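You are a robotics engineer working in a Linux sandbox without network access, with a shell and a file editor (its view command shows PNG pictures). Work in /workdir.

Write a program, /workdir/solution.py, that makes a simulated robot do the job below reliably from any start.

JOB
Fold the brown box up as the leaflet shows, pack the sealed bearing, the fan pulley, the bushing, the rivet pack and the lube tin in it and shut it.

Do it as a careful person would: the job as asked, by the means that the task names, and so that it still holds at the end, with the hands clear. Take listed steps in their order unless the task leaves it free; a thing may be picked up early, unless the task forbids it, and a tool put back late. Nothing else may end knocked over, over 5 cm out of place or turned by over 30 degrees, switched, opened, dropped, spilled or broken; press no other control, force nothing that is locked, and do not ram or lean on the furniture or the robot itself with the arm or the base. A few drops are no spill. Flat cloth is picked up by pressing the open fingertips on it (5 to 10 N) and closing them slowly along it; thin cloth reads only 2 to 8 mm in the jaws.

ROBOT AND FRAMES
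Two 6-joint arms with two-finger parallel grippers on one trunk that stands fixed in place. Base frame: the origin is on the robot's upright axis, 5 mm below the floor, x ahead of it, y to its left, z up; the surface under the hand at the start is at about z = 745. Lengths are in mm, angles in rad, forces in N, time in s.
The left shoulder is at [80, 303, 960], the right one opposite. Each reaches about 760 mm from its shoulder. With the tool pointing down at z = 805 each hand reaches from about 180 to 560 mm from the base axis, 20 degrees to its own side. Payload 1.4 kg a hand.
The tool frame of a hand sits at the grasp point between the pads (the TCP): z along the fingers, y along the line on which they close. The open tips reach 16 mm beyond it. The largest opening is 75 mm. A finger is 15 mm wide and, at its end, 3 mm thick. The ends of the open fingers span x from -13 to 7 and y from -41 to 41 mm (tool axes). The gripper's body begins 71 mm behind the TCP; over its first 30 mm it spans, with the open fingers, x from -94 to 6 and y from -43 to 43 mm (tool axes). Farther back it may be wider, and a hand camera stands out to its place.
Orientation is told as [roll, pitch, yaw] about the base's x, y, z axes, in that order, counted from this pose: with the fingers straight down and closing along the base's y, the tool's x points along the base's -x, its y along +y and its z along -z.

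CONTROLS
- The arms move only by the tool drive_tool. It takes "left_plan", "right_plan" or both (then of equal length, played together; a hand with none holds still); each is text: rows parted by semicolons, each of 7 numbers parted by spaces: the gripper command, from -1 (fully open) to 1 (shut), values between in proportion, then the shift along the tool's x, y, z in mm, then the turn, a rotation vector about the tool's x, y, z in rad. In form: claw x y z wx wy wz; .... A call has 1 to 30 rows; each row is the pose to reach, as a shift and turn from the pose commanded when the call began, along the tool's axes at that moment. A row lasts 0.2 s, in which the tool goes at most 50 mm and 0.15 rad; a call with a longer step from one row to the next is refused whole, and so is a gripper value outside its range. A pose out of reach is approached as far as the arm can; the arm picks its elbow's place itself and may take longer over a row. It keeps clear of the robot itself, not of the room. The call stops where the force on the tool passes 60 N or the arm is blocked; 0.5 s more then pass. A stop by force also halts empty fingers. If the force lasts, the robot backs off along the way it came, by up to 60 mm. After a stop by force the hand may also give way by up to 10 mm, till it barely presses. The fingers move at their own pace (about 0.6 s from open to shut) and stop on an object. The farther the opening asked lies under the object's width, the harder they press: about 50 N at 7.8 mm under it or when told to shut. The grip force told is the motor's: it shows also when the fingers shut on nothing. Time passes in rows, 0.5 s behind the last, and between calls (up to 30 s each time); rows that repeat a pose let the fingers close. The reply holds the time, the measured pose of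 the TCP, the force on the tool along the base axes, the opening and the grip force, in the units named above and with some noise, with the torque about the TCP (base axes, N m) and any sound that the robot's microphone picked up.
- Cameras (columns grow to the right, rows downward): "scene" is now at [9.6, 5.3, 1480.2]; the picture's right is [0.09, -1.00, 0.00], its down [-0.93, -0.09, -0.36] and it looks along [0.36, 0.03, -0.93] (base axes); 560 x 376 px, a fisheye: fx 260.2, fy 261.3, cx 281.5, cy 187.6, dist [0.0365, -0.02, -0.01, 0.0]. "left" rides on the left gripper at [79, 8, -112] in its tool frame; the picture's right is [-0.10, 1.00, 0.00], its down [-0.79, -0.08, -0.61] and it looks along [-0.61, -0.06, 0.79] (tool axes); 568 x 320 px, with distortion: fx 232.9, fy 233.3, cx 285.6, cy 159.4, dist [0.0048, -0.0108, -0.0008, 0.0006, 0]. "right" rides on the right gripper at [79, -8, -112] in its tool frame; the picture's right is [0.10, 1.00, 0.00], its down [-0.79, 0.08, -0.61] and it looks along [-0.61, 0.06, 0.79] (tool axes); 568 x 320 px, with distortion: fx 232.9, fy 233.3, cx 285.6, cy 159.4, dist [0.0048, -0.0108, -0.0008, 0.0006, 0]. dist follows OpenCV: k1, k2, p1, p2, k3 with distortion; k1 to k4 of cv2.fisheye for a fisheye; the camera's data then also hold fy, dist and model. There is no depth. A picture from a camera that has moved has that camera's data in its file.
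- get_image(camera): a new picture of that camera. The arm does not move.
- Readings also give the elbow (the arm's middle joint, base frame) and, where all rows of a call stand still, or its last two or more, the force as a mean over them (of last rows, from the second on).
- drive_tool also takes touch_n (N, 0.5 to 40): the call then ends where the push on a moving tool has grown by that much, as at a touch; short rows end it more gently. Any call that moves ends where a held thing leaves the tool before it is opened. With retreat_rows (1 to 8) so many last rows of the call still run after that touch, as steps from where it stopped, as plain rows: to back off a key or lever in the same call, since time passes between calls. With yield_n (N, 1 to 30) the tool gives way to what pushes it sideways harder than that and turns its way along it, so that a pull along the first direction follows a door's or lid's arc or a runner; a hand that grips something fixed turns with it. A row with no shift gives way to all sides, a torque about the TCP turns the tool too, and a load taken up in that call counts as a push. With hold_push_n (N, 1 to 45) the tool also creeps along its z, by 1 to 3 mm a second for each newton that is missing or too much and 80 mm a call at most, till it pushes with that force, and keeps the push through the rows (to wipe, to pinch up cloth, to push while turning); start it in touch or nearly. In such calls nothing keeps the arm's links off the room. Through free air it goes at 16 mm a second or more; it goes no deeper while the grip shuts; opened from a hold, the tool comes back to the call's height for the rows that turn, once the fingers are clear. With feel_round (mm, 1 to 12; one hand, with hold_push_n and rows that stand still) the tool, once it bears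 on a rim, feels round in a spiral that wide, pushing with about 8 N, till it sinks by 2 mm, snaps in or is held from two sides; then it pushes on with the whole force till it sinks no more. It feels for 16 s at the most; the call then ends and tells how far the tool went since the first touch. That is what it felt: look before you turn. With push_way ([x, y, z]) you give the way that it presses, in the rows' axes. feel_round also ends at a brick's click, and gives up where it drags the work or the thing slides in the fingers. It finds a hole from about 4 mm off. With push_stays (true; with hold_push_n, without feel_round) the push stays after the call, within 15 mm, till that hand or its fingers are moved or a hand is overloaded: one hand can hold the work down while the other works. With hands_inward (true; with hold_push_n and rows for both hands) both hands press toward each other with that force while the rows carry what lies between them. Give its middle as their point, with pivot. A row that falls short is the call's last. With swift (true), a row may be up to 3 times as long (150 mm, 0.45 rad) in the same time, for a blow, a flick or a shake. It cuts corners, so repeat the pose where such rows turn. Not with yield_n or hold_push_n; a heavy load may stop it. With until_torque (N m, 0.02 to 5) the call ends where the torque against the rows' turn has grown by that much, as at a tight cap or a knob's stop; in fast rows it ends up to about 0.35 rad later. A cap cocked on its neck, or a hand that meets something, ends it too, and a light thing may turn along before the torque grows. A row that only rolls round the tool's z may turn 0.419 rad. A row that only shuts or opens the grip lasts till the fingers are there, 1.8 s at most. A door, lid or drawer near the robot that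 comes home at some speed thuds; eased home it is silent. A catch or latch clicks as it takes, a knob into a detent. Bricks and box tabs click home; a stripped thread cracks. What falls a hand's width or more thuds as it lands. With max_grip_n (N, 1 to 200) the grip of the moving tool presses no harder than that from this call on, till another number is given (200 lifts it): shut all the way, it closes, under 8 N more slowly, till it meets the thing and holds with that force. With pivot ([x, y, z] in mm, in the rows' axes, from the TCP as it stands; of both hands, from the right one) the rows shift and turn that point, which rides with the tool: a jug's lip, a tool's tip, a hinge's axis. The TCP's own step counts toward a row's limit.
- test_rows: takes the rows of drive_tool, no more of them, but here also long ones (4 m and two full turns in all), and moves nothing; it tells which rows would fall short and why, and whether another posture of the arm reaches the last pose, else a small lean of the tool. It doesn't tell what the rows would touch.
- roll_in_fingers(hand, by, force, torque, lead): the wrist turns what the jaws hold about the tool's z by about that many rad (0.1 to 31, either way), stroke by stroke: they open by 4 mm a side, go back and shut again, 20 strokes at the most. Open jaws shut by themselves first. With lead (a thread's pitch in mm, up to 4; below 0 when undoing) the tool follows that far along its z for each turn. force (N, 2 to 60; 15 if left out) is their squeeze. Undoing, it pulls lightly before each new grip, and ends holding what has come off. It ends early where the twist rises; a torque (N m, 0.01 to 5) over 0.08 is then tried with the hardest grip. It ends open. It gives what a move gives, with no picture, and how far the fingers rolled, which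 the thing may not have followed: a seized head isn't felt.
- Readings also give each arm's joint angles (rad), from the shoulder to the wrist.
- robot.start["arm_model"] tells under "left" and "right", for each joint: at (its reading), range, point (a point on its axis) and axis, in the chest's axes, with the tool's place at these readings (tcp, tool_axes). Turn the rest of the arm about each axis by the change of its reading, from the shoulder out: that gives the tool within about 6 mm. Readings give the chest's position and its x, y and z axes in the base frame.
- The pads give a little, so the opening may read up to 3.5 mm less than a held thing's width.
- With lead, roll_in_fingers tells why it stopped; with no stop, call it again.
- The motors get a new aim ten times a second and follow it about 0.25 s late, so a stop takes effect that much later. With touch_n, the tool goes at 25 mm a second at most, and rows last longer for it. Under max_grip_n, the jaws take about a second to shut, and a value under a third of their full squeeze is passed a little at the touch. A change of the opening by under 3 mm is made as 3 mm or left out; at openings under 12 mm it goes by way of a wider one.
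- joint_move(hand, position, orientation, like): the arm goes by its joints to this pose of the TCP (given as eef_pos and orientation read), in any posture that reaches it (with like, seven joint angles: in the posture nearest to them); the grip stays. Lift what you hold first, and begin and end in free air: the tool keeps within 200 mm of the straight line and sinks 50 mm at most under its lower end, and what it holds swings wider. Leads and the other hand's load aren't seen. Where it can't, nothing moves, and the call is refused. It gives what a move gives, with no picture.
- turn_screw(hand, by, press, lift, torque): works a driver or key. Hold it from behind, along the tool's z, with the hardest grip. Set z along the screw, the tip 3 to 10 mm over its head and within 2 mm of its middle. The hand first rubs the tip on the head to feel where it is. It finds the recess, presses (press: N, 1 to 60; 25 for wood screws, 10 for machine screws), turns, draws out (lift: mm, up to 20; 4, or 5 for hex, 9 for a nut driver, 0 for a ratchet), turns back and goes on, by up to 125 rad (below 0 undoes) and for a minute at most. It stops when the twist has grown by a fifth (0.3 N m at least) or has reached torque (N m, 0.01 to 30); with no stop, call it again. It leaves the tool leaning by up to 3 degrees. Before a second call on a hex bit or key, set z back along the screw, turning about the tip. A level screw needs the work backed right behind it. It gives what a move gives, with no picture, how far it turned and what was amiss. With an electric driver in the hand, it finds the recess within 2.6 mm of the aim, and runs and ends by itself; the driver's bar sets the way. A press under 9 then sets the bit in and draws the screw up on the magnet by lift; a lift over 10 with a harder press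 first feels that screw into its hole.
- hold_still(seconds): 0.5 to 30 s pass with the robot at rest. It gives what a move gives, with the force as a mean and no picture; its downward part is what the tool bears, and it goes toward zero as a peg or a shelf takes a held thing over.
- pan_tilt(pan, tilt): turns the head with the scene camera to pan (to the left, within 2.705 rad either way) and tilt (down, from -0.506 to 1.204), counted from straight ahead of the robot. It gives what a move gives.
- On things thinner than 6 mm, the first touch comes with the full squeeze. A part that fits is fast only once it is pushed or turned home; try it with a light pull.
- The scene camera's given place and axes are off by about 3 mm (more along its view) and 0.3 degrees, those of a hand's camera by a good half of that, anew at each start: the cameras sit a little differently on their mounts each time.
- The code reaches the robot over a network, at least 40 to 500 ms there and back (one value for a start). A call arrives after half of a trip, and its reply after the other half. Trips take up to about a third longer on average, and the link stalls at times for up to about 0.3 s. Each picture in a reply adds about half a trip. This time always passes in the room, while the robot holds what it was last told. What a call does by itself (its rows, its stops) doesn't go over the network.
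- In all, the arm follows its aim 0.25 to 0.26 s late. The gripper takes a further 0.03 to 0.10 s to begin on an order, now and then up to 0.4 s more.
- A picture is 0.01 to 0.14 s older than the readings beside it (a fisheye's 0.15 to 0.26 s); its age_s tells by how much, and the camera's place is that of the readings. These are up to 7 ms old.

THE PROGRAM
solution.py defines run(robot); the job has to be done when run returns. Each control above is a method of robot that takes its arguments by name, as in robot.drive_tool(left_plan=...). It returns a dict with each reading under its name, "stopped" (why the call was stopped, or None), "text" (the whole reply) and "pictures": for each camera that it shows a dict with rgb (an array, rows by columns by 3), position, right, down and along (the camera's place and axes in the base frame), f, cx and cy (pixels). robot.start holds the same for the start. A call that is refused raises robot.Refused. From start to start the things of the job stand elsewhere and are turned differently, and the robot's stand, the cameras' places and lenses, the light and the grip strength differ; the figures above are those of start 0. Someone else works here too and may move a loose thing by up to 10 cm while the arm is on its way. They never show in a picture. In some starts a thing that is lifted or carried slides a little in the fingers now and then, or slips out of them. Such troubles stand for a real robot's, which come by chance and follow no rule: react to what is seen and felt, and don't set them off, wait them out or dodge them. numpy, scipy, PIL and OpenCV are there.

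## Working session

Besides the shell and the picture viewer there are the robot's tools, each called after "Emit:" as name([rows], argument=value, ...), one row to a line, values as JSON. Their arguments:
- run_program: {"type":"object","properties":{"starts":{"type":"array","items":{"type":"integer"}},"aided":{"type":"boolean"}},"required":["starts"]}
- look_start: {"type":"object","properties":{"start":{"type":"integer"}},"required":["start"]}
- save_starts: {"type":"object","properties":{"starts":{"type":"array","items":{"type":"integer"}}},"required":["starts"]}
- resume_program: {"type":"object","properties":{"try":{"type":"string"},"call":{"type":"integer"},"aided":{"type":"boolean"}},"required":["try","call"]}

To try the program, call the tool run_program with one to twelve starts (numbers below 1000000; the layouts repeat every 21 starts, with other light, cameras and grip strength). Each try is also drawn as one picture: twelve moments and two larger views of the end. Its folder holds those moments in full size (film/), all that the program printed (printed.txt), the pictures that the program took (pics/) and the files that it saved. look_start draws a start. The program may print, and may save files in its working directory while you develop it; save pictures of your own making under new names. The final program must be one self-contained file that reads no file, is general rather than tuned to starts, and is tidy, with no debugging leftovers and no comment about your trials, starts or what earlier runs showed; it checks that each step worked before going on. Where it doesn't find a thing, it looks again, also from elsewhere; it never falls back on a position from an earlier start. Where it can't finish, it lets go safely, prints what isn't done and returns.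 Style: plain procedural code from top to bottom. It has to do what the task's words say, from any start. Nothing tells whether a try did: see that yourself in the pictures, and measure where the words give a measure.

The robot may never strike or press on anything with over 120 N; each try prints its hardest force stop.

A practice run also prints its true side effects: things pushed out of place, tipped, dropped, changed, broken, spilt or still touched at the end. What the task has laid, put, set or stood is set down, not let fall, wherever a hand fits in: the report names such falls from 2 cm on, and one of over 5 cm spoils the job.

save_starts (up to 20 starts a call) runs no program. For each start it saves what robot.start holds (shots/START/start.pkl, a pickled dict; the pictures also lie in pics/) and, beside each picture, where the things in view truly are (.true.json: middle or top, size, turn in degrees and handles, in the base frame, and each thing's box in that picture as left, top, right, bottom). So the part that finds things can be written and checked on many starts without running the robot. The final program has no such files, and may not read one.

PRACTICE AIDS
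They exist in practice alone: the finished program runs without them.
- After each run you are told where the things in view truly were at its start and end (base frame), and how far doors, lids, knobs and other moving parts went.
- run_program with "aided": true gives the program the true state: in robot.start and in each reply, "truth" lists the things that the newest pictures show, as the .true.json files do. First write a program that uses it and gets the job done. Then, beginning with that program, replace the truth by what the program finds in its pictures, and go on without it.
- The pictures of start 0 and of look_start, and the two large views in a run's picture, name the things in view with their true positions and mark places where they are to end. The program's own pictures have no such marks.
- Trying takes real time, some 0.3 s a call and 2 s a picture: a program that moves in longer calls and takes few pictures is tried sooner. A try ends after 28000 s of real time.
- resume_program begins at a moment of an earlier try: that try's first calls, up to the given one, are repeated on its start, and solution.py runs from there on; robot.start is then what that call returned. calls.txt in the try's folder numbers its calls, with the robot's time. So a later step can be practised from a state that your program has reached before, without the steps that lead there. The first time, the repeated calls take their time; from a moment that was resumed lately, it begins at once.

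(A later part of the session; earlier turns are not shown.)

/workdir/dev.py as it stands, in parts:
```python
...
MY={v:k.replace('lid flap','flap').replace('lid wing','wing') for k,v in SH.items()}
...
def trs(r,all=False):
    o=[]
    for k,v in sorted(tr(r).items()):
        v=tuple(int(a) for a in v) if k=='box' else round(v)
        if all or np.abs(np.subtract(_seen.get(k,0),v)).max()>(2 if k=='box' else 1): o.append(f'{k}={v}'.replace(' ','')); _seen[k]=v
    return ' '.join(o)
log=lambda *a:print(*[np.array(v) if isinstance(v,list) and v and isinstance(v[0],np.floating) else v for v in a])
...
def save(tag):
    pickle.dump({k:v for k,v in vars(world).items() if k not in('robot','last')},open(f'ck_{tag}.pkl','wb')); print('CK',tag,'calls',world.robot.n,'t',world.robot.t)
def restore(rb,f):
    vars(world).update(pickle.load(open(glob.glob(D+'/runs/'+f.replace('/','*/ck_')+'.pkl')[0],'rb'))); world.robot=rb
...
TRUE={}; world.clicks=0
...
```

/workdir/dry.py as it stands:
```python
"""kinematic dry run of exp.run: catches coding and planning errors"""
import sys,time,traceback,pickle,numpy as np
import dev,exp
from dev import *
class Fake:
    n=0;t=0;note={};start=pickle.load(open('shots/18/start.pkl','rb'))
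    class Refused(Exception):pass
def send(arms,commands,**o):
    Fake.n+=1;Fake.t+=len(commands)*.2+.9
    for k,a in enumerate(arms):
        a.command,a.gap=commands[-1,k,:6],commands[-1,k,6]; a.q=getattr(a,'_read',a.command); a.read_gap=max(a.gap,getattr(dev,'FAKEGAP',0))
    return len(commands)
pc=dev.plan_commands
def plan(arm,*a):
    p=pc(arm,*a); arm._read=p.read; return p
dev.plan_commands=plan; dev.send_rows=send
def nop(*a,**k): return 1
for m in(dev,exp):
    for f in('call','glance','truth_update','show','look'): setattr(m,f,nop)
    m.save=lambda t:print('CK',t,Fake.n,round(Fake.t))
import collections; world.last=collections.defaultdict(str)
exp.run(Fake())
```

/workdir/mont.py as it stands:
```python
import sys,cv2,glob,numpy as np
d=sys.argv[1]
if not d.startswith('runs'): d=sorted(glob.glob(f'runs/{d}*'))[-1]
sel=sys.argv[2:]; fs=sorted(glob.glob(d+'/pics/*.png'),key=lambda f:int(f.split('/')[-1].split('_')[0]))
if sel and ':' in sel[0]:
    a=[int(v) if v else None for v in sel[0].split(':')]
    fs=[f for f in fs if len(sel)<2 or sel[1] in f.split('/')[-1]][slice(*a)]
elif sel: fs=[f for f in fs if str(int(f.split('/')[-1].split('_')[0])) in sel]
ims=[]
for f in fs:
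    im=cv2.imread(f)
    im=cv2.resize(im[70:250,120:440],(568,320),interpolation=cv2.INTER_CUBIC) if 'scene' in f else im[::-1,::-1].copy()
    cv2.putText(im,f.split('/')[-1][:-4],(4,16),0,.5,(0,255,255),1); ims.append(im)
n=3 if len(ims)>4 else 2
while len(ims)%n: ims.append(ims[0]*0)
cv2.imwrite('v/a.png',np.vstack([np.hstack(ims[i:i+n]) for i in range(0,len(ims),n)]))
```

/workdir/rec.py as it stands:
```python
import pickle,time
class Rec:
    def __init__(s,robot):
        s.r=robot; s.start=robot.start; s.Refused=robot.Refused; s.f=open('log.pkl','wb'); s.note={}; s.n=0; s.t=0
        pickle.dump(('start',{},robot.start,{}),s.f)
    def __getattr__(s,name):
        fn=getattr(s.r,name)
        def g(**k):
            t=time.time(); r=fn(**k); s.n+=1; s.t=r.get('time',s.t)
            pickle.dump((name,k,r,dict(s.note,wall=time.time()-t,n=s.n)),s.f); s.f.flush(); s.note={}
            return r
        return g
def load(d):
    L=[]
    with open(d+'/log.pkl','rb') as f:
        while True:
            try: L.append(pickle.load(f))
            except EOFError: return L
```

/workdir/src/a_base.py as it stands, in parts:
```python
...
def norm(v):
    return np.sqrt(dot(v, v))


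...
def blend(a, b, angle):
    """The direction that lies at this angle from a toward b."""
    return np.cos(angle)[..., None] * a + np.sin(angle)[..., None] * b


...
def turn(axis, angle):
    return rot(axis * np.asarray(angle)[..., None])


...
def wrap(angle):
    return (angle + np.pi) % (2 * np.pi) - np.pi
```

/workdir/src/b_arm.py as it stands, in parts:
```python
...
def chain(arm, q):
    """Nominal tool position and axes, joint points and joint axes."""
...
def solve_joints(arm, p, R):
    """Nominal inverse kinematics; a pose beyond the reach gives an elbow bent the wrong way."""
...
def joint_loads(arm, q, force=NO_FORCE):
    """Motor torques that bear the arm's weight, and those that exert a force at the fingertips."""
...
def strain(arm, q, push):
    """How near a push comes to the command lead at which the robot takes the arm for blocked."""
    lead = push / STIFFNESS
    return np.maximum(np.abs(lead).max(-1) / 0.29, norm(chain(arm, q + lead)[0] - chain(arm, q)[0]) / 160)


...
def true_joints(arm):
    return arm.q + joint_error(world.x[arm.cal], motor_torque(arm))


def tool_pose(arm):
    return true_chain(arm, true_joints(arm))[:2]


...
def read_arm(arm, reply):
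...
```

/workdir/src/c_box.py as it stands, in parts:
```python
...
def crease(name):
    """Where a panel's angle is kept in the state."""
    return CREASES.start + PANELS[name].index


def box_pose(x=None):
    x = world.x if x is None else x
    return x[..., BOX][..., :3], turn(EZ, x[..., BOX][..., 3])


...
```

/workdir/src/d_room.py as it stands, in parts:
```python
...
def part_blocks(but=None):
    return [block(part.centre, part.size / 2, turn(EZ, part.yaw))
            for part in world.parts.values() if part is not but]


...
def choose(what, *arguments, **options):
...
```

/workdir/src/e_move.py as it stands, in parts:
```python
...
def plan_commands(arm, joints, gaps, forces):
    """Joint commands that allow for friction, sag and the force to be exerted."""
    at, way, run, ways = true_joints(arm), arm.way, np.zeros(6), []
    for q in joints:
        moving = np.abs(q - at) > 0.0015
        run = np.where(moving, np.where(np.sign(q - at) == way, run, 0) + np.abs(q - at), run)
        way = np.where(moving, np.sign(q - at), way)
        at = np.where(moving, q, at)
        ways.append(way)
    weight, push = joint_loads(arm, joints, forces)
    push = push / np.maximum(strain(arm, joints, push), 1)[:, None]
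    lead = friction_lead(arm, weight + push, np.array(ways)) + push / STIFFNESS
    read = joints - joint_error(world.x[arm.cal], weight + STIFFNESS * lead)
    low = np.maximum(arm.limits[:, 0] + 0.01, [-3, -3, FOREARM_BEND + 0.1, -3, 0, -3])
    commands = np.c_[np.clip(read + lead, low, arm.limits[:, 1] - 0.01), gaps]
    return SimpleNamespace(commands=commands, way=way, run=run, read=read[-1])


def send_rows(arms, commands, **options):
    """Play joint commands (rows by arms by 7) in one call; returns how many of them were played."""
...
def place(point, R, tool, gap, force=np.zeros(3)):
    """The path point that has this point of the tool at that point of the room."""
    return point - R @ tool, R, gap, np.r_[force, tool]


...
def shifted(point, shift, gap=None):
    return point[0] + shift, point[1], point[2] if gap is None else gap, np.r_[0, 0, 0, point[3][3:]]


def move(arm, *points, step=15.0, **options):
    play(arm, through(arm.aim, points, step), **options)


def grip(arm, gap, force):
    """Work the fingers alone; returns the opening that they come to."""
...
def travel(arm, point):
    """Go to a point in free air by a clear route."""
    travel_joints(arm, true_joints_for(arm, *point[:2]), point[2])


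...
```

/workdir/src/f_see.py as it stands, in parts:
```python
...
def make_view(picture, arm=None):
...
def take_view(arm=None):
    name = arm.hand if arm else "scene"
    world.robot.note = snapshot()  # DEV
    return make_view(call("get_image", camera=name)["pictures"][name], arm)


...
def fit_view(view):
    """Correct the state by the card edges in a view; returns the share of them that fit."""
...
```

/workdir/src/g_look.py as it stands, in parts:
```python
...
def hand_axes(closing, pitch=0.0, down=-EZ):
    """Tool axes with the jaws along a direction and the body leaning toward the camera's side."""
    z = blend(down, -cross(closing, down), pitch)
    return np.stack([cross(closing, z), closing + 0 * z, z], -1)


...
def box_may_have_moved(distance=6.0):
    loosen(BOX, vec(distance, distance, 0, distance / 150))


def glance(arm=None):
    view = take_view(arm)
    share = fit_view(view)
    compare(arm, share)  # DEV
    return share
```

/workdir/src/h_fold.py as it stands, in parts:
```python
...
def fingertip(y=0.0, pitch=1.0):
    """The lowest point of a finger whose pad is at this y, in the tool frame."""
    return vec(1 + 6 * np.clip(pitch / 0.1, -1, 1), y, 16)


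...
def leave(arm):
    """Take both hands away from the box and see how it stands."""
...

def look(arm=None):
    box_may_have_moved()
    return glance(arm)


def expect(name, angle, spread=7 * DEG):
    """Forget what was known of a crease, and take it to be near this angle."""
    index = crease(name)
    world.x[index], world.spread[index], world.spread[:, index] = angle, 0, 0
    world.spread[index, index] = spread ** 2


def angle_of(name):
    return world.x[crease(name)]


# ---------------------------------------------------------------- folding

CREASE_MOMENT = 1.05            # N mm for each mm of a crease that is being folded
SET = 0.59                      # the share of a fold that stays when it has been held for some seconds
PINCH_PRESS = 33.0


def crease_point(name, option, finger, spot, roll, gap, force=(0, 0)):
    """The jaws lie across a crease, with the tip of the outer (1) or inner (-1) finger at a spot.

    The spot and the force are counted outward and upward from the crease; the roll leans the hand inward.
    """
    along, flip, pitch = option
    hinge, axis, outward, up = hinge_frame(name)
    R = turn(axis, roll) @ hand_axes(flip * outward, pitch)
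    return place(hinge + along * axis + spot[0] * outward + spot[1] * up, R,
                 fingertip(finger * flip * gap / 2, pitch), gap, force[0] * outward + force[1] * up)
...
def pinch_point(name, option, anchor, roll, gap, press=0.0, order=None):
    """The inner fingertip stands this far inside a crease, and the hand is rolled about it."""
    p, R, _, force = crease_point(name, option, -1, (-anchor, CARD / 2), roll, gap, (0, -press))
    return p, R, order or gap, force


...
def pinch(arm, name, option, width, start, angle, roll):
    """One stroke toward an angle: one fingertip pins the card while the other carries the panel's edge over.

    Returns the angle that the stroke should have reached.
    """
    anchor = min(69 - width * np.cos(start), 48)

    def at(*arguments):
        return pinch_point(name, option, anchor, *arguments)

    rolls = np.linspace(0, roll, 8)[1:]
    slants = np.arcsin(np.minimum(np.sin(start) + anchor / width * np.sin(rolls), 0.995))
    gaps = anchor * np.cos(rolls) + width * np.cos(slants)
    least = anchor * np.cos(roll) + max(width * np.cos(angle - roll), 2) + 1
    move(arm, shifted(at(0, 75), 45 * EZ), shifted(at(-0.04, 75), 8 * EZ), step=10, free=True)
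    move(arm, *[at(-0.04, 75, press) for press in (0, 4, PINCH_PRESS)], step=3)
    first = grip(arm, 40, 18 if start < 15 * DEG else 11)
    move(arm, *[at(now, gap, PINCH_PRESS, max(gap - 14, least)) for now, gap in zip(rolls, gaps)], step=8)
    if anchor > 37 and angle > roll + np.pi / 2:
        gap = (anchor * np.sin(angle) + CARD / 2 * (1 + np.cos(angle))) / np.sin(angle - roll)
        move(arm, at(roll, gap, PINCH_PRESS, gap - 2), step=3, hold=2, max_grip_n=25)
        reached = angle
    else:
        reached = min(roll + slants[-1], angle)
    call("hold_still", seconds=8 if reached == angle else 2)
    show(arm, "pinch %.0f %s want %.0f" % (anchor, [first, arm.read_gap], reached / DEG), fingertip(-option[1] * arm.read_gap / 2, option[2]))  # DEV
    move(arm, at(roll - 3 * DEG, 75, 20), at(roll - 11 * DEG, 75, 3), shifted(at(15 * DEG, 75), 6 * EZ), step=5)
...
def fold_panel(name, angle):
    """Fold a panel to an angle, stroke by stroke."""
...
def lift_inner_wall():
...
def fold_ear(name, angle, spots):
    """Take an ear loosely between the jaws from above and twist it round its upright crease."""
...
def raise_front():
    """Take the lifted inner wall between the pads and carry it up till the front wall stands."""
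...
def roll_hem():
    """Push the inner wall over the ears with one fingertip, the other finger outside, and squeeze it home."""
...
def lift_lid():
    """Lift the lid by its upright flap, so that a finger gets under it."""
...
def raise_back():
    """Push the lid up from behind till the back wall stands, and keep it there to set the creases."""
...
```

View /workdir/runs/034_start18/film.png

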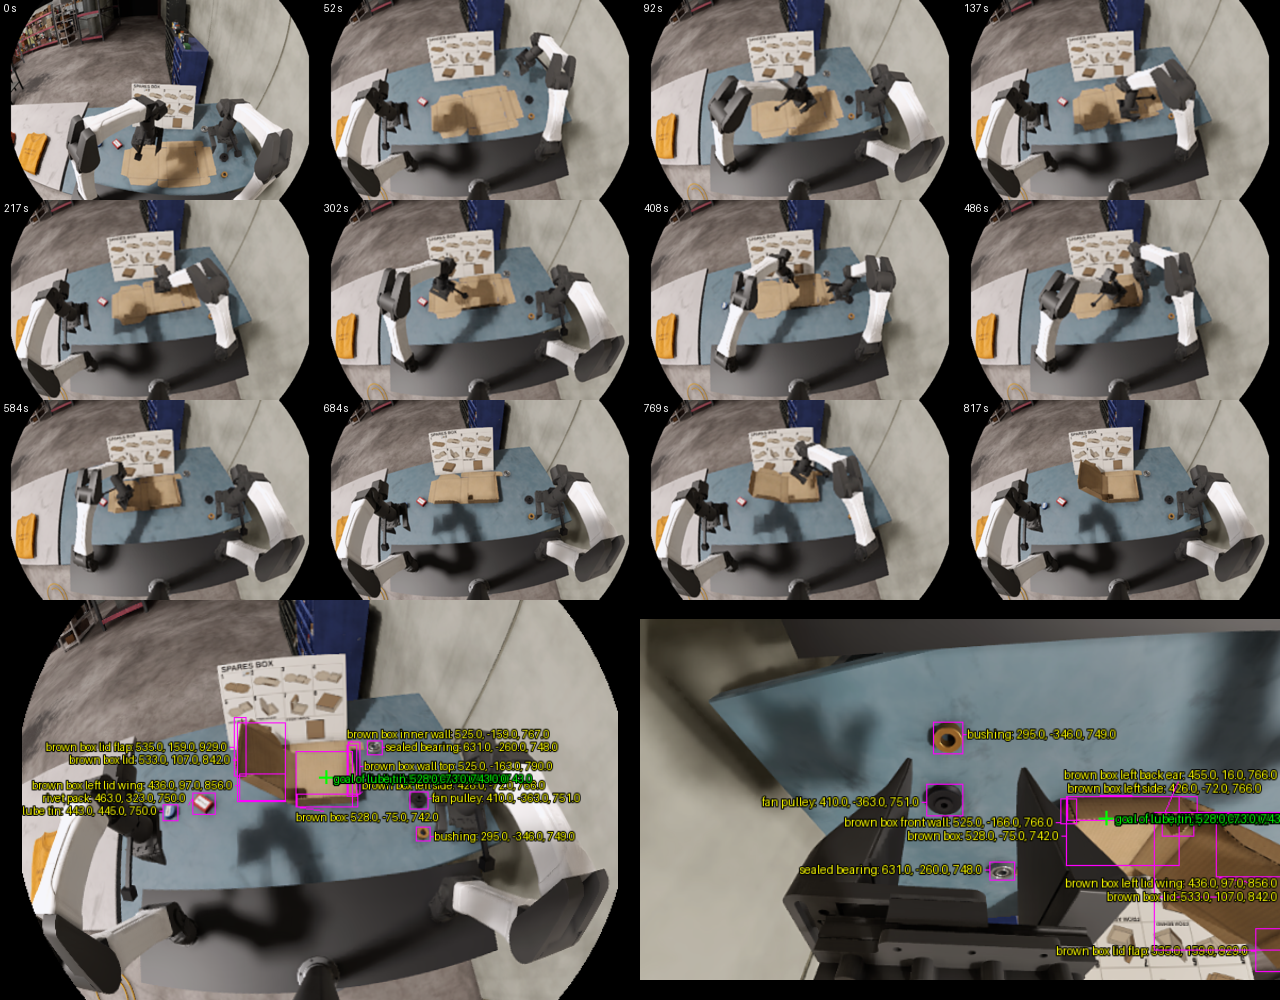

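```bash
cd /workdir && python - <<'E'
import rec
from dev import *
L=rec.load('runs/034_start18')
for i in (47,55,63,72,74,178,285):
    n,k,r,_=L[i]
    print(i,n,k.get('camera'),[(t['name'][10:],t.get('now')) for t in r.get('truth',[]) if 'right' in t['name']])
print([t for t in L[74][2]['truth'] if 'right side' in t['name']])
E
ls runs/034_start18/pics | head -60 | tr '\n' ' '; python mont.py 034 6:12
```

```text
47 get_image right [('right side', 0.1), ('right front ear', 0.0), ('right back ear', 0.1)]
55 get_image right [('right side', 0.1), ('right front ear', 0.1), ('right back ear', 0.2)]
63 get_image right [('right side', 0.1), ('right front ear', 0.5), ('right back ear', 0.2)]
72 get_image right [('right side', 0.1), ('right front ear', 0.5), ('right back ear', 0.2)]
74 get_image scene []
178 get_image scene []
285 get_image scene []
[]
064_scene.json 064_scene.png 066_right.json 066_right.png 077_right.json 077_right.png 087_right.json 087_right.png 097_right.json 097_right.png 108_right.json 108_right.png 110_scene.json 110_scene.png 112_right.json 112_right.png 122_right.json 122_right.png 131_right.json 131_right.png 140_right.json 140_right.png 151_right.json 151_right.png 153_scene.json 153_scene.png 157_right.json 157_right.png 163_right.json 163_right.png 168_scene.json 168_scene.png 172_right.json 172_right.png 178_right.json 178_right.png 183_scene.json 183_scene.png 187_right.json 187_right.png 194_right.json 194_right.png 199_scene.json 199_scene.png 203_left.json 203_left.png 210_left.json 210_left.png 215_scene.json 215_scene.png 217_right.json 217_right.png 225_right.json 225_right.png 228_scene.json 228_scene.png 232_right.json 232_right.png 244_right.json 244_right.png 
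```

View /workdir/v/a.png

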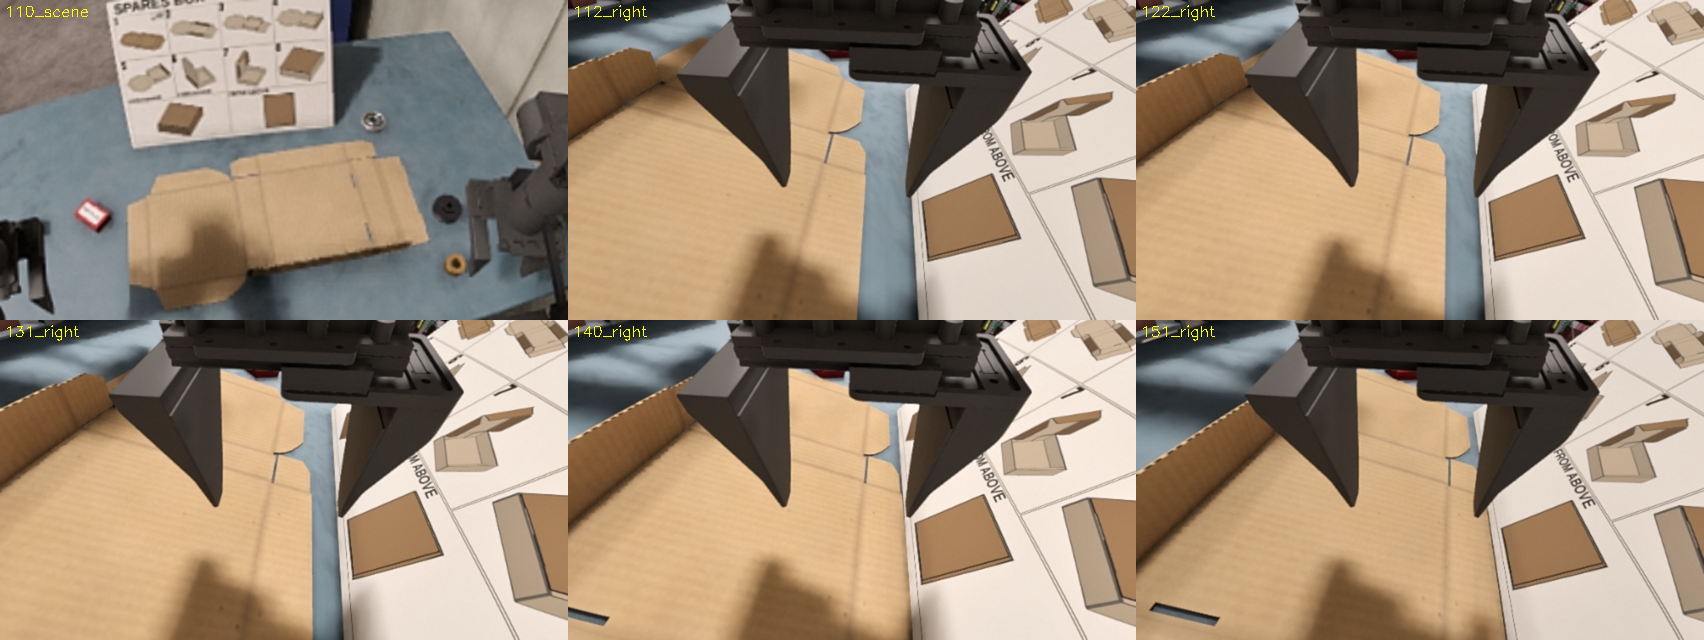

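```bash
cd /workdir && cat > tips.py <<'E'
"""fingertip places in the box frame for logged calls: tips.py RUN a:b (call numbers)"""
import sys,glob,rec
from dev import *
d=sorted(glob.glob(f'runs/{sys.argv[1]}*'))[-1]; L=rec.load(d)
for rng in sys.argv[2:]:
  a,b=[int(v) for v in rng.split(':')]
  for n,k,r,note in L[1:]:
    i=note['n']
    if i>b: break
    if 'world' in note: vars(world).update(pickle.loads(note['world']))
    if i<a: continue
    if n=='get_image':
        fit_view(make_view(r['pictures'][k['camera']],{a.hand:a for a in world.arms}.get(k['camera'])))
        print(i,'look',world.x[BOX][:3],trs(r)); continue
    for arm in world.arms:
        read_arm(arm,r)
        if arm.hand+'_plan' in k:
            row=np.array(k[arm.hand+'_plan'].split(';')[-1].split(),float); p,R=chain(arm,arm.command)[:2]
            arm.command=solve_joints(arm,p+R@row[1:4],R@rot(row[4:]))
            p,R=tool_pose(arm); c,Rb=box_pose()
            print(i,arm.hand[0],*[Rb.T@(p+R@vec(7,s*arm.read_gap/2,16)-c) for s in(-1,1)],'gap',arm.read_gap,arm.read_grip,'F',(Rb.T@r[arm.hand+'_contact_force']).round(),trs(r))
E
python tips.py 034 49:53 86:90 256:260
```

```text
49 look [ 427.  -106.4  746.5] box=(429,-109,742,5,0)
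50 r [-83.4  -1.6   9.3] [-158.4   -1.     7.4] gap 75.0 0.1 F [ 1. -0.  1.] 
51 r [-85.9  -0.1  -3.1] [-160.4   -0.8   -5.2] gap 74.5 0.1 F [ 4.  1. 31.] 
52 r [-90.5  -0.5  -3.3] [-156.3   -1.1   -5.2] gap 65.8 14.9 F [ 1.  0. 30.] box=(424,-110,742,5,0)
53 r [-89.3  -2.1   2. ] [-138.7   -2.1   33.3] gap 58.5 12.4 F [-2. -1. 24.] Ls=47
86 look [ 427.5 -108.6  746.6] Ls=83 box=(430,-111,742,5,0)
87 r [154.7   2.1   9. ] [79.8  1.4 11.2] gap 75.0 0.1 F [-6. -1.  1.] 
88 r [164.9   3.6  -3.5] [90.1  3.8 -3.1] gap 74.8 0.0 F [-1.  1. 34.] box=(444,-105,742,5,0)
89 r [162.2   3.4  -3.7] [91.2  3.8 -3.3] gap 71.0 13.5 F [-2.  0. 33.] 
90 r [132.    3.2  26.9] [87.2  3.2  0. ] gap 52.2 0.1 F [ 2.  1. 22.] 
256 look [484.6 -69.2 746.3] I=99 Ls=89 Lw=89 box=(487,-72,742,3,0)
257 l [138.7 238.1   6.8] [ 64.3 238.8   9.7] gap 74.5 0.0 F [-4.  1.  1.] 
258 l [150.1 235.9  -4.9] [ 75.9 235.4  -4.5] gap 74.2 0.0 F [-1.  0. 34.] box=(493,-71,742,1,0)
259 l [150.1 235.5  -4.4] [ 78.1 235.1  -4.2] gap 72.0 13.8 F [-7.  0. 33.] 
260 l [109.9 239.8  22.5] [ 68.4 239.1  -1.3] gap 47.9 0.2 F [ 1.  0. 22.] 
```

```bash
cd /workdir && python tips.py 034 59:62 67:70 75:79 179:182 229:232 237:240 245:249 287:290 295:298 | cut -c1-120; python - <<'E'
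import cv2,numpy as np
ims=[]
for s in range(21):
    im=cv2.imread(f'/workdir/shots/{s}/pics/000_scene.png')
    im=cv2.resize(im,(336,226),interpolation=cv2.INTER_AREA); cv2.putText(im,str(s),(4,16),0,.5,(0,255,255),1); ims.append(im)
while len(ims)%5: ims.append(ims[0]*0)
cv2.imwrite('/workdir/v/all.png',np.vstack([np.hstack(ims[i:i+5]) for i in range(0,25,5)]))
E
```

```text
59 r [-79.4  -0.4  -7.4] [-153.    -0.5  -10.5] gap 73.7 0.0 F [ 6.  0. 32.] Ls=21 box=(432,-109,742,6,0)
60 r [-84.9  -0.7  -8.2] [-151.5   -0.8  -10.6] gap 66.6 8.8 F [-1. -0. 31.] box=(428,-110,742,6,0)
61 r [-77.7  -2.8  -0.4] [-124.6   -2.5   26.9] gap 54.2 7.1 F [-2.  0. 26.] Ls=73
67 r [-75.8  -1.8  -7.9] [-149.9   -2.3  -11. ] gap 74.2 0.1 F [ 6.  1. 32.] Ls=39
68 r [-81.3  -2.3  -8.9] [-148.5   -2.6  -11.2] gap 67.3 9.0 F [-0. -0. 34.] box=(425,-112,742,5,0)
69 r [-74.4  -3.9  -0.1] [-108.4   -4.3   20.2] gap 39.6 0.1 F [-4.  0. 24.] Ls=105
75 r [-61.6  -0.4  -8.5] [-135.7    1.   -11.2] gap 74.2 0.1 F [ 7.  2. 30.] Ls=62
76 r [-69.8  -0.7  -8.8] [-127.7    0.4  -11.1] gap 58.0 3.5 F [ 1.  2. 31.] Ls=73 box=(419,-113,742,5,0)
77 r [-41.    1.7  -0.2] [-79.4   1.5  18.5] gap 42.7 0.1 F [-3. -0. 25.] Ls=116 box=(440,-107,742,5,0)
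78 r [-42.8   2.4   0. ] [-69.9   2.1  13.8] gap 30.4 10.6 F [-1.  1. 23.] Lbe=-12 Lfe=-12 Ls=140
179 r [  -3.4 -197.3  -12.5] [  -3.8 -122.9   -9.3] gap 74.5 0.1 F [ 1.  1. 30.] Lfe=64 Ls=77 box=(489,-74,742,2,0)
180 r [  -3.4 -193.4  -12.5] [  -3.8 -125.4   -9.4] gap 68.1 15.2 F [ 1. -0. 32.] box=(489,-77,742,2,0)
181 r [   0.1 -165.6   38.8] [   0.1 -121.7    0.8] gap 58.0 4.0 F [-2. -1. 30.] I=54 T=11
229 l [-152.2  246.8  -13.3] [-78.  246.4 -11.7] gap 74.2 0.1 F [ 7.  0. 30.] Lbe=89 Lfe=90 Ls=89 box=(493,-74,742,3,0)
230 l [-148.8  246.6  -13.5] [-82.3 246.7 -12.1] gap 66.5 15.4 F [ 1. -0. 32.] box=(490,-73,742,4,0)
231 l [-126.7  250.7   25.3] [-79.4 251.1  -4.4] gap 55.8 12.0 F [-2. -1. 25.] Lw=58
237 l [-140.4  244.4  -13.9] [-66.4 241.7 -11.4] gap 74.1 0.1 F [ 9. -1. 26.] Lw=27
238 l [-139.6  244.3  -14.4] [-74.1 242.2 -12.8] gap 65.6 11.2 F [ 1. -1. 29.] box=(486,-75,742,2,0)
239 l [-106.4  245.9   19. ] [-68.8 244.9  -5. ] gap 44.7 5.2 F [-2.  1. 27.] Lw=94
245 l [-138.   237.7  -14.2] [-63.8 237.7 -12.4] gap 74.3 0.1 F [ 6. -0. 29.] Lw=58
246 l [-129.4  237.3  -14.4] [-71.8 237.2 -12.9] gap 57.6 4.2 F [ 2.  0. 30.] Lw=68 box=(480,-74,742,2,0)
247 l [-103.7  241.1   18.3] [-65.9 241.3  -5.5] gap 44.7 0.0 F [-4. -1. 25.] Lw=111 box=(483,-74,742,2,0)
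248 l [-87.7 240.8   7.3] [-68.5 240.7  -5.2] gap 22.9 0.1 F [-5. -2. 23.] Lw=151
287 l [ -5.8 290.2 -12.4] [ -5.1 365.  -16.7] gap 74.9 0.0 F [ 1. -2. 30.] Lw=89 T=80 box=(521,-75,742,-4,0)
288 l [ -6.  294.2 -12.7] [ -5.4 361.8 -16.5] gap 67.7 13.7 F [ 0. -2. 31.] box=(521,-71,742,-4,0)
289 l [ -8.2 290.9 -11.6] [ -6.8 340.3  18.1] gap 57.6 12.9 F [-1.  0. 29.] Fl=60 I=99
295 l [ -2.8 278.  -13.3] [ -2.2 352.3 -17.4] gap 74.4 0.2 F [ 2. -4. 32.] Fl=29 box=(520,-78,742,-4,0)
296 l [ -2.8 281.3 -13.6] [ -2.4 349.2 -17.4] gap 68.0 10.5 F [ 2. -1. 31.] box=(521,-75,742,-4,0)
297 l [ -4.6 276.9 -13.5] [ -4.2 325.8  14.2] gap 56.2 0.1 F [-2.  3. 30.] Fl=77
```

View /workdir/v/all.png

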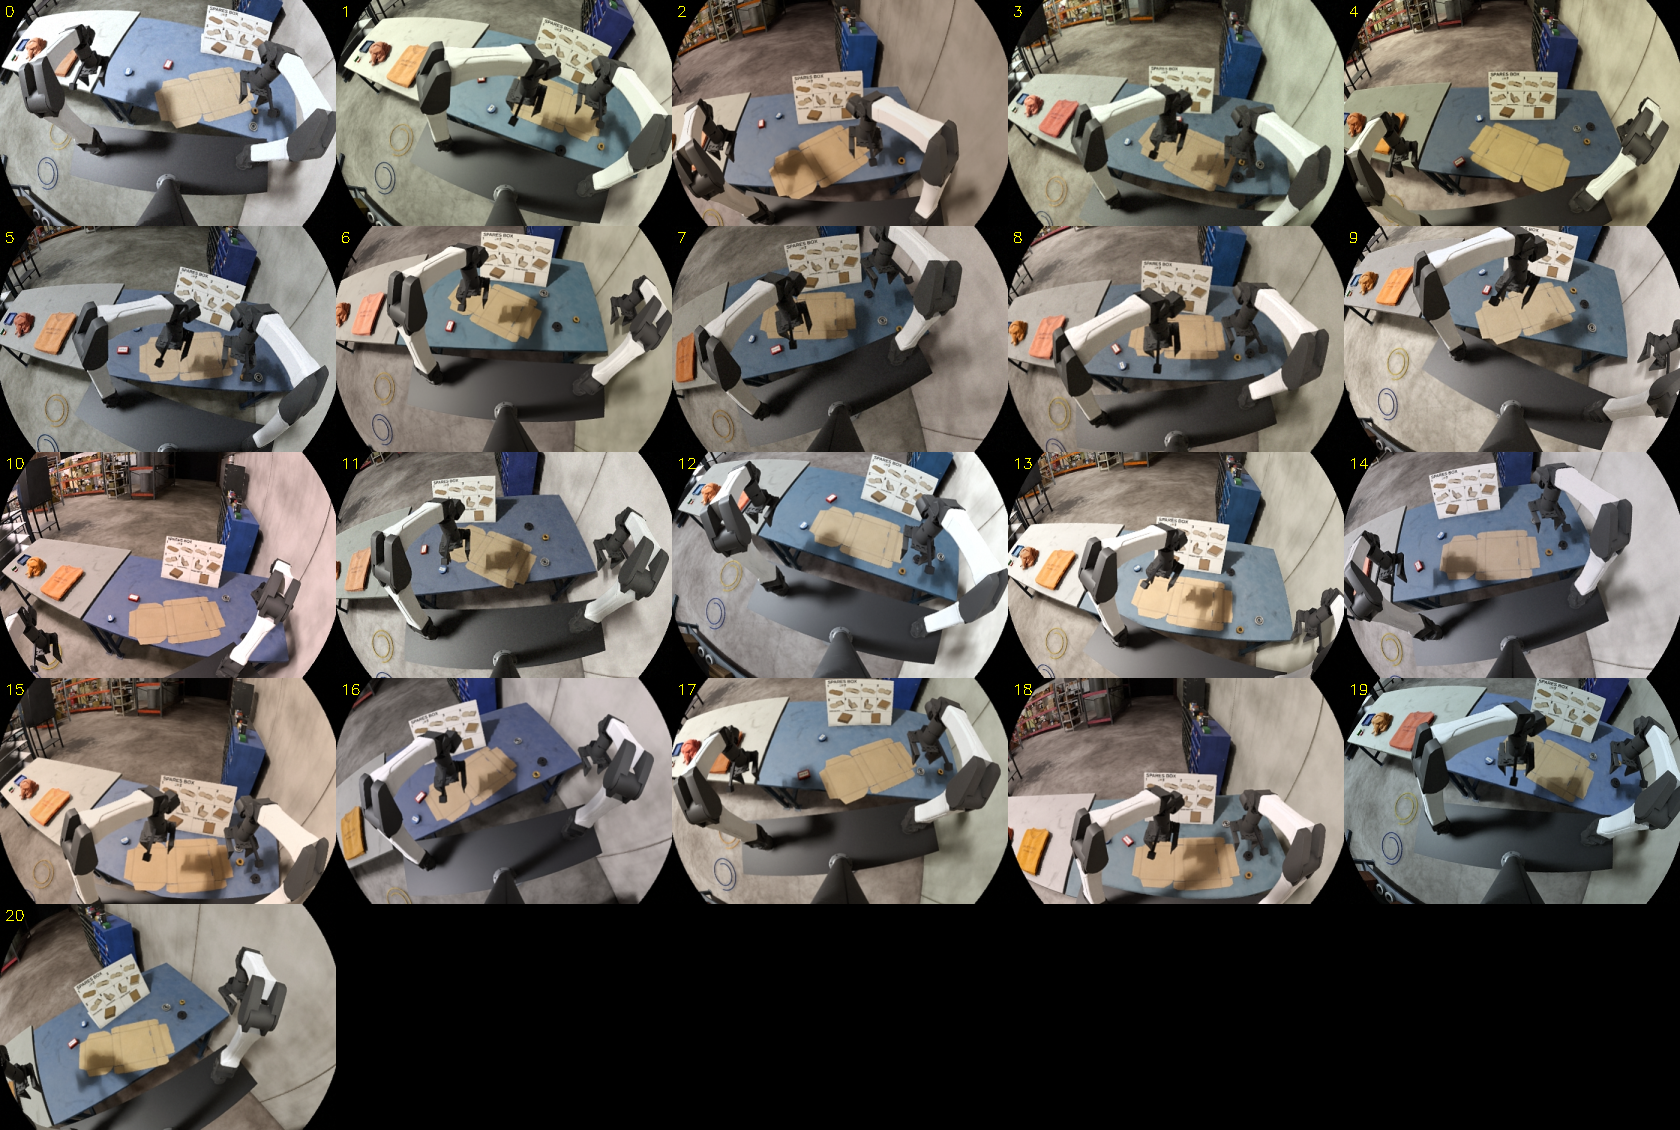

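```bash
cd /workdir
python - <<'E'
s=open('src/e_move.py').read()
old=s[s.index("    at, way, run, ways = true_joints(arm)"):s.index("    lead = friction_lead")]
new='''    weight, push = joint_loads(arm, joints, forces)
    push = push / np.maximum(strain(arm, joints, push), 1)[:, None]
    at, way, run, ways = true_joints(arm), arm.way, np.zeros(6), []
    for q, rising in zip(joints, np.diff(norm(push), prepend=np.inf) > 0.5):
        moving = np.abs(q - at) > 0.0015
        run = np.where(moving, np.where(np.sign(q - at) == way, run, 0) + np.abs(q - at), run)
        way = np.where(moving, np.sign(q - at), 0 if rising else way)
        at = np.where(moving, q, at)
        ways.append(way)
'''
s=s.replace(old,new); open('src/e_move.py','w').write(s)
s=open('src/h_fold.py').read()
s=s.replace("anchor = min(69 - width * np.cos(start), 48)","anchor = min(66 - width * np.cos(start), 48)")
s=s.replace("at(-0.04, 75","at(-0.065, 75")
s=s.replace('''def look(arm=None):
    box_may_have_moved()
    return glance(arm)
''','''def look(arm=None):
    for camera in [item for item in [None] + world.arms if item is not arm] + [arm]:  # DEV
        take_view(camera)  # DEV
    print("L%d" % world.robot.n, *[f"{k}={v:.0f}" for k, v in TRUE.items() if k != "box" and abs(world.x[crease(MY[k])] / DEG - v) > 2])  # DEV
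    for k, v in TRUE.items():  # DEV
        if k != "box": expect(MY[k], v * DEG, 0.01)  # DEV
    world.x[[66, 67, 69]] = TRUE["box"][0] - 2, TRUE["box"][1] + 2.5, TRUE["box"][3] * DEG  # DEV


def slide_box(pose):
    """Press both fingertips on the floor panel and take the box to this x, y and yaw."""
    start = world.x[BOX].copy()
    change = vec(*(pose[:2] - start[:2]), 0, wrap(pose[2] - start[3]))

    def at(option, share, press):
        x, y, heading, pitch = option
        now = start + share * change
        return place(now[:3] + turn(EZ, now[3]) @ vec(x, y, CARD / 2), hand_axes(blend(EX, EY, now[3] + heading), pitch),
                     fingertip(0, pitch), 75.0, -press * EZ)

    def keys(*option):
        return [shifted(at(option, 0, 0), 70 * EZ), at(option, 0, 9), at(option, 0.5, 9), at(option, 1, 9)]

    options = list(product((-30, 0, 30), (-25, 0, 25), np.arange(0, 360, 30) * DEG, vec(-20, 10, 35) * DEG))
    arm, option = choose("slide the box", options, keys, lambda x, y, *_: np.hypot(x, y) / 100,
                         blocks=part_blocks(), touched=[])
    travel(arm, keys(*option)[0])
    move(arm, at(option, 0, 0), at(option, 0, 9), step=12)
    move(arm, *[at(option, share, 9) for share in np.linspace(0, 1, 7)[1:]], step=8, hold=2)
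    move(arm, at(option, 1, 0), shifted(at(option, 1, 0), 70 * EZ), step=12)
    leave(arm)
''')
open('src/h_fold.py','w').write(s)
E
cat > exp.py <<'E'
from dev import *
def run(rb):
    restore(rb,'015/dragged'); rb.n=47
    for s in('left','right'): fold_panel(s+' side',140*DEG)
    save('sides')
    slide_box(vec(425,-110,-5*DEG))
    for e,a in(('front',150),('back',162)):
        for s in('left','right'): fold_ear(f'{s} {e} ear',a*DEG,{(x,y):0 for x in(-50,0,50) for y in(-155,-50,50,130,200,280)})
    save('ears')
    lift_inner_wall(); raise_front(); roll_hem(); save('hem')
    slide_box(vec(450,-130,8*DEG))
    for s in('left','right'): fold_panel(s+' wing',160*DEG)
    fold_panel('flap',88*DEG); save('flap')
    slide_box(vec(420,-110,10*DEG))
    lift_lid(); raise_back(); save('raised')
E
timeout 200 python dry.py | tail -12
```

```text
1.0  | 1.0  | 1.0 
pair roll the inner wall over right [0.0, -1.0, 0.17] [-30.0, 50.0, 0.52, 0.61] 0.55
CK hem 155 448
choose slide the box left [0.0, 0.0, 0.0, 0.61] 1.0
choose fold the left wing left [-25.0, -1.0, 0.17] 0.65
choose fold the right wing left [0.0, 1.0, 0.17] 0.98
choose fold the flap left [0.0, 1.0, 0.17] 0.99
CK flap 216 599
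choose slide the box left [0.0, 0.0, 1.05, 0.61] 1.0
pair lift the lid left [25.0, 1.0, 0.7] [0.0, 0.0, 3.14, 0.61] 0.48
pair raise the back wall left [0.0, -1.05, -0.21] [0.0, -40.0, 3.14, 0.61] -0.2
CK raised 243 686
```

Emit:
resume_program(try="015_start18", call=47, aided=true)

```text
start 18: the program ran to its end; ended at 201 s after 59 calls; force stops 0; side effects: none; picture: runs/035_start18/film.png
truly, at the start (base frame, mm): brown box middle [380.0, -100.0, 742.0], turned 5.0 degrees; sealed bearing middle [631.0, -260.0, 748.0], turned 115.0 degrees; brown box inside top [380.0, -98.0, 743.0], turned 5.0 degrees; fan pulley middle [410.0, -363.0, 751.0], turned 34.0 degrees; bushing middle [295.0, -346.0, 749.0], turned -121.0 degrees; rivet pack middle [462.0, 314.0, 750.0], turned -128.0 degrees; lube tin middle [443.0, 445.0, 750.0], turned -180.0 degrees; brown box wall top middle [393.0, -243.0, 742.0], turned to -0.0 degrees (shut 90.0, open 0.0); brown box inner wall middle [395.0, -270.0, 742.0], turned to 0.0 degrees (shut 90.0, open 0.0); brown box lid middle [361.0, 125.0, 742.0], turned to 0.0 degrees (shut 90.0, open 0.0); brown box front wall middle [390.0, -216.0, 742.0], turned to -0.0 degrees (shut 90.0, open 0.0); brown box back wall middle [371.0, 15.0, 742.0], turned to -0.0 degrees (shut 90.0, open 0.0); brown box left lid wing middle [246.0, 119.0, 742.0], turned to 0.0 degrees (shut 90.0, open 0.0); brown box left front ear middle [265.0, -228.0, 742.0], turned to -0.0 degrees (shut 90.0, open 0.0); brown box left back ear middle [246.0, 4.0, 742.0], turned to 0.0 degrees (shut 90.0, open 0.0); brown box lid flap middle [352.0, 231.0, 742.0], turned to 0.0 degrees (shut 90.0, open 0.0)
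truly, at the end (base frame, mm): brown box middle [460.0, -113.0, 742.0], turned 4.0 degrees; sealed bearing middle [632.0, -260.0, 748.0], turned 115.0 degrees; brown box inside top [460.0, -111.0, 743.0], turned 4.0 degrees; fan pulley middle [410.0, -363.0, 751.0], turned 34.0 degrees; bushing middle [295.0, -346.0, 749.0], turned -121.0 degrees; rivet pack middle [462.0, 314.0, 750.0], turned -128.0 degrees; lube tin middle [443.0, 445.0, 750.0], turned -180.0 degrees; brown box left front ear middle [360.0, -238.0, 765.0], turned to 0.0 degrees (shut 90.0, open 0.0); brown box left side middle [351.0, -121.0, 765.0], turned to 72.9 degrees (shut 90.0, open 0.0); brown box left lid wing middle [327.0, 107.0, 742.0], turned to 0.0 degrees (shut 90.0, open 0.0); brown box lid flap middle [435.0, 218.0, 742.0], turned to 0.0 degrees (shut 90.0, open 0.0); brown box inner wall middle [472.0, -283.0, 742.0], turned to -0.0 degrees (shut 90.0, open 0.0); brown box wall top middle [470.0, -256.0, 742.0], turned to -0.0 degrees (shut 90.0, open 0.0); brown box front wall middle [468.0, -228.0, 742.0], turned to 0.1 degrees (shut 90.0, open 0.0); brown box lid middle [443.0, 113.0, 742.0], turned to -0.0 degrees (shut 90.0, open 0.0); brown box left back ear middle [343.0, -6.0, 765.0], turned to 0.0 degrees (shut 90.0, open 0.0)
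truly, parts that move: brown box wall top turns from 90 (shut) to 0 (open) degrees: -0 at the start, -0 to -0 on the way, -0 at the end; brown box inner wall turns from 90 (shut) to 0 (open) degrees: 0 at the start, 0 to 0 on the way, -0 at the end; brown box lid turns from 90 (shut) to 0 (open) degrees: 0 at the start, 0 to 0 on the way, -0 at the end; brown box front wall turns from 90 (shut) to 0 (open) degrees: -0 at the start, -0 to 0.2 on the way, 0.1 at the end; brown box back wall turns from 90 (shut) to 0 (open) degrees: -0 at the start, -0 to -0 on the way, 0 at the end; brown box left lid wing turns from 90 (shut) to 0 (open) degrees: 0 at the start, 0 to 0 on the way, 0 at the end; brown box left front ear turns from 90 (shut) to 0 (open) degrees: -0 at the start, -0 to -0 on the way, 0 at the end; brown box left back ear turns from 90 (shut) to 0 (open) degrees: 0 at the start, 0 to 0 on the way, 0 at the end
choose fold the left side right [0.0, 1.0, 0.17] 0.6
L51
pinch 18 [61.1, 49.4] want 42 tip -99,0,2 F -3,0,21 Ls=39 box=(426,-109,742,5,0)
L61 Ls=18
pinch 20 [58.8, 50.9] want 63 tip -93,0,2 F -3,1,24 Ls=64 box=(431,-110,742,6,0)
L71
pinch 26 [57.7, 36.7] want 86 tip -90,-1,2 F -3,-1,22 Ls=76 box=(444,-108,742,6,0)
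L81 Ls=41
pinch 30 [56.3, 29.1] want 107 tip -84,1,2 F -4,0,22 Ls=108 box=(449,-110,742,6,0)
L91
pinch 41 [47.9, 27.3] want 140 tip -73,1,2 F -4,0,22 Ls=124 box=(453,-111,742,5,0)
L102 Ls=73
L106
EXC Failed('no arm has room to fold the right side') ['run:4', 'fold_panel:213', 'choose:152']
```

```bash
cd /workdir && sed -i 's/^        fit_view(make_view/        if 0: fit_view(make_view/' tips.py && python tips.py 035 52:59 62:69 72:79 | cut -c1-130
```

```text
52 r [-88.2  -0.7   8.8] [-163.1    0.3    5.1] gap 75.0 0.1 F [ 1. -0.  1.] box=(429,-109,742,5,0)
53 r [-87.    1.7  -1.7] [-161.     2.5   -4.9] gap 74.1 0.1 F [ 7. -1. 27.] 
54 r [-96.5   2.   -2.9] [-157.6    2.8   -4.7] gap 61.1 14.4 F [ 4. -1. 29.] box=(423,-109,742,5,0)
55 r [-93.4  -0.6   2.2] [-141.     0.8   32. ] gap 56.2 12.1 F [-3.  1. 23.] Ls=44
57 r [-83.    2.1  10.5] [-155.4    2.9   29.7] gap 74.9 0.0 F [ 4.  0. -0.] Ls=18 box=(436,-109,742,6,0)
58 r [-79.2   1.6  58.3] [-151.9    2.    76.1] gap 74.9 0.0 F [ 0.  0. -2.] 
59 look [ 427.  -106.5  746.5] 
62 r [-73.7  -3.2  12.4] [-148.4   -4.2    7.6] gap 74.9 0.1 F [ 1. -0.  2.] 
63 r [-75.   -0.2  -1. ] [-148.9   -1.1   -5.1] gap 74.0 0.0 F [ 7. -1. 28.] 
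64 r [-87.9  -0.8  -3. ] [-146.7   -1.4   -4.8] gap 58.8 8.6 F [-0.  1. 27.] box=(431,-110,742,6,0)
65 r [-85.2  -2.6   2. ] [-128.5   -2.8   29.2] gap 51.1 10.5 F [-3.  1. 25.] Ls=64
67 r [-70.9  -0.6   8.8] [-143.5   -1.8   27.6] gap 75.0 0.1 F [ 3.  1. -1.] Ls=33 box=(437,-110,742,6,0)
68 r [-70.8  -1.7  59. ] [-143.5   -3.1   77.2] gap 75.0 0.1 F [-0.  0. -1.] 
69 look [ 434.  -106.5  746.5] 
72 r [-75.3  -2.4  10.9] [-150.1   -2.1    5.9] gap 75.0 0.0 F [1. 0. 2.] 
73 r [-76.3  -0.2  -0.9] [-150.3   -0.1   -5. ] gap 74.1 0.0 F [ 6. -1. 29.] 
74 r [-89.5  -0.7  -3.4] [-147.1   -0.4   -5.2] gap 57.7 14.0 F [ 2. -2. 29.] box=(432,-111,742,6,0)
75 r [-86.6  -2.7   2.1] [-122.6   -2.6   24.9] gap 42.6 6.5 F [-3.  0. 23.] Ls=86
77 r [-72.7   2.    8.8] [-144.9    1.5   27.9] gap 74.7 0.0 F [ 3.  1. -1.] Ls=41 box=(453,-109,742,6,0)
78 r [-74.7  -1.7  56.9] [-146.8   -1.2   76.2] gap 74.7 0.1 F [ 0. -1. -2.] 
79 look [ 435.  -107.5  746.5] 
```

```bash
cd /workdir
python - <<'E'
s=open('src/h_fold.py').read()
old=s[s.index("    anchor = min(66 - width"):s.index("    if anchor > 37 and")]
new='''    anchor = min(67 - width * np.cos(start), 48)
    drop = np.clip(7 - width * np.sin(start), -2, 3.2)

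    def at(*arguments):
        return pinch_point(name, option, anchor, *arguments)

    rolls = np.linspace(0, roll, 8)[1:]
    slants = np.arcsin(np.minimum(np.sin(start) + anchor / width * np.sin(rolls), 0.995))
    gaps = anchor * np.cos(rolls) + width * np.cos(slants)
    least = anchor * np.cos(roll) + max(width * np.cos(angle - roll), 2) + 1
    tilt = -drop / 75
    move(arm, shifted(at(0, 75), 45 * EZ), shifted(at(tilt, 75), 8 * EZ), step=10, free=True)
    move(arm, *[at(tilt, 75, press) for press in (0, 4, PINCH_PRESS)], step=3)
    for _ in range(3):
        short = drop + 75 * option[1] * tool_pose(arm)[1][2, 1]
        if short < 1.4 or drop < 0:
            break
        log("short %.1f" % short)  # DEV
        tilt -= (short - 0.6) / 75
        move(arm, at(tilt, 75, PINCH_PRESS))
    first = grip(arm, 40, 18 if start < 15 * DEG else 11)
    move(arm, *[at(now, gap, PINCH_PRESS, max(gap - 14, least)) for now, gap in zip(rolls, gaps)], step=8)
'''
s=s.replace(old,new).replace("69 - width","67 - width")
open('src/h_fold.py','w').write(s)
s=open('exp.py').read()
s=s.replace("    for s in('left','right'): fold_panel(s+' side',140*DEG)\n","    fold_panel('left side',140*DEG); slide_box(vec(400,-110,-3*DEG)); fold_panel('right side',140*DEG)\n")
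open('exp.py','w').write(s)
E
timeout 200 python dry.py | tail -2
```

```text
pair raise the back wall left [0.0, -1.05, -0.21] [0.0, -40.0, 3.14, 0.61] -0.2
CK raised 248 699
```

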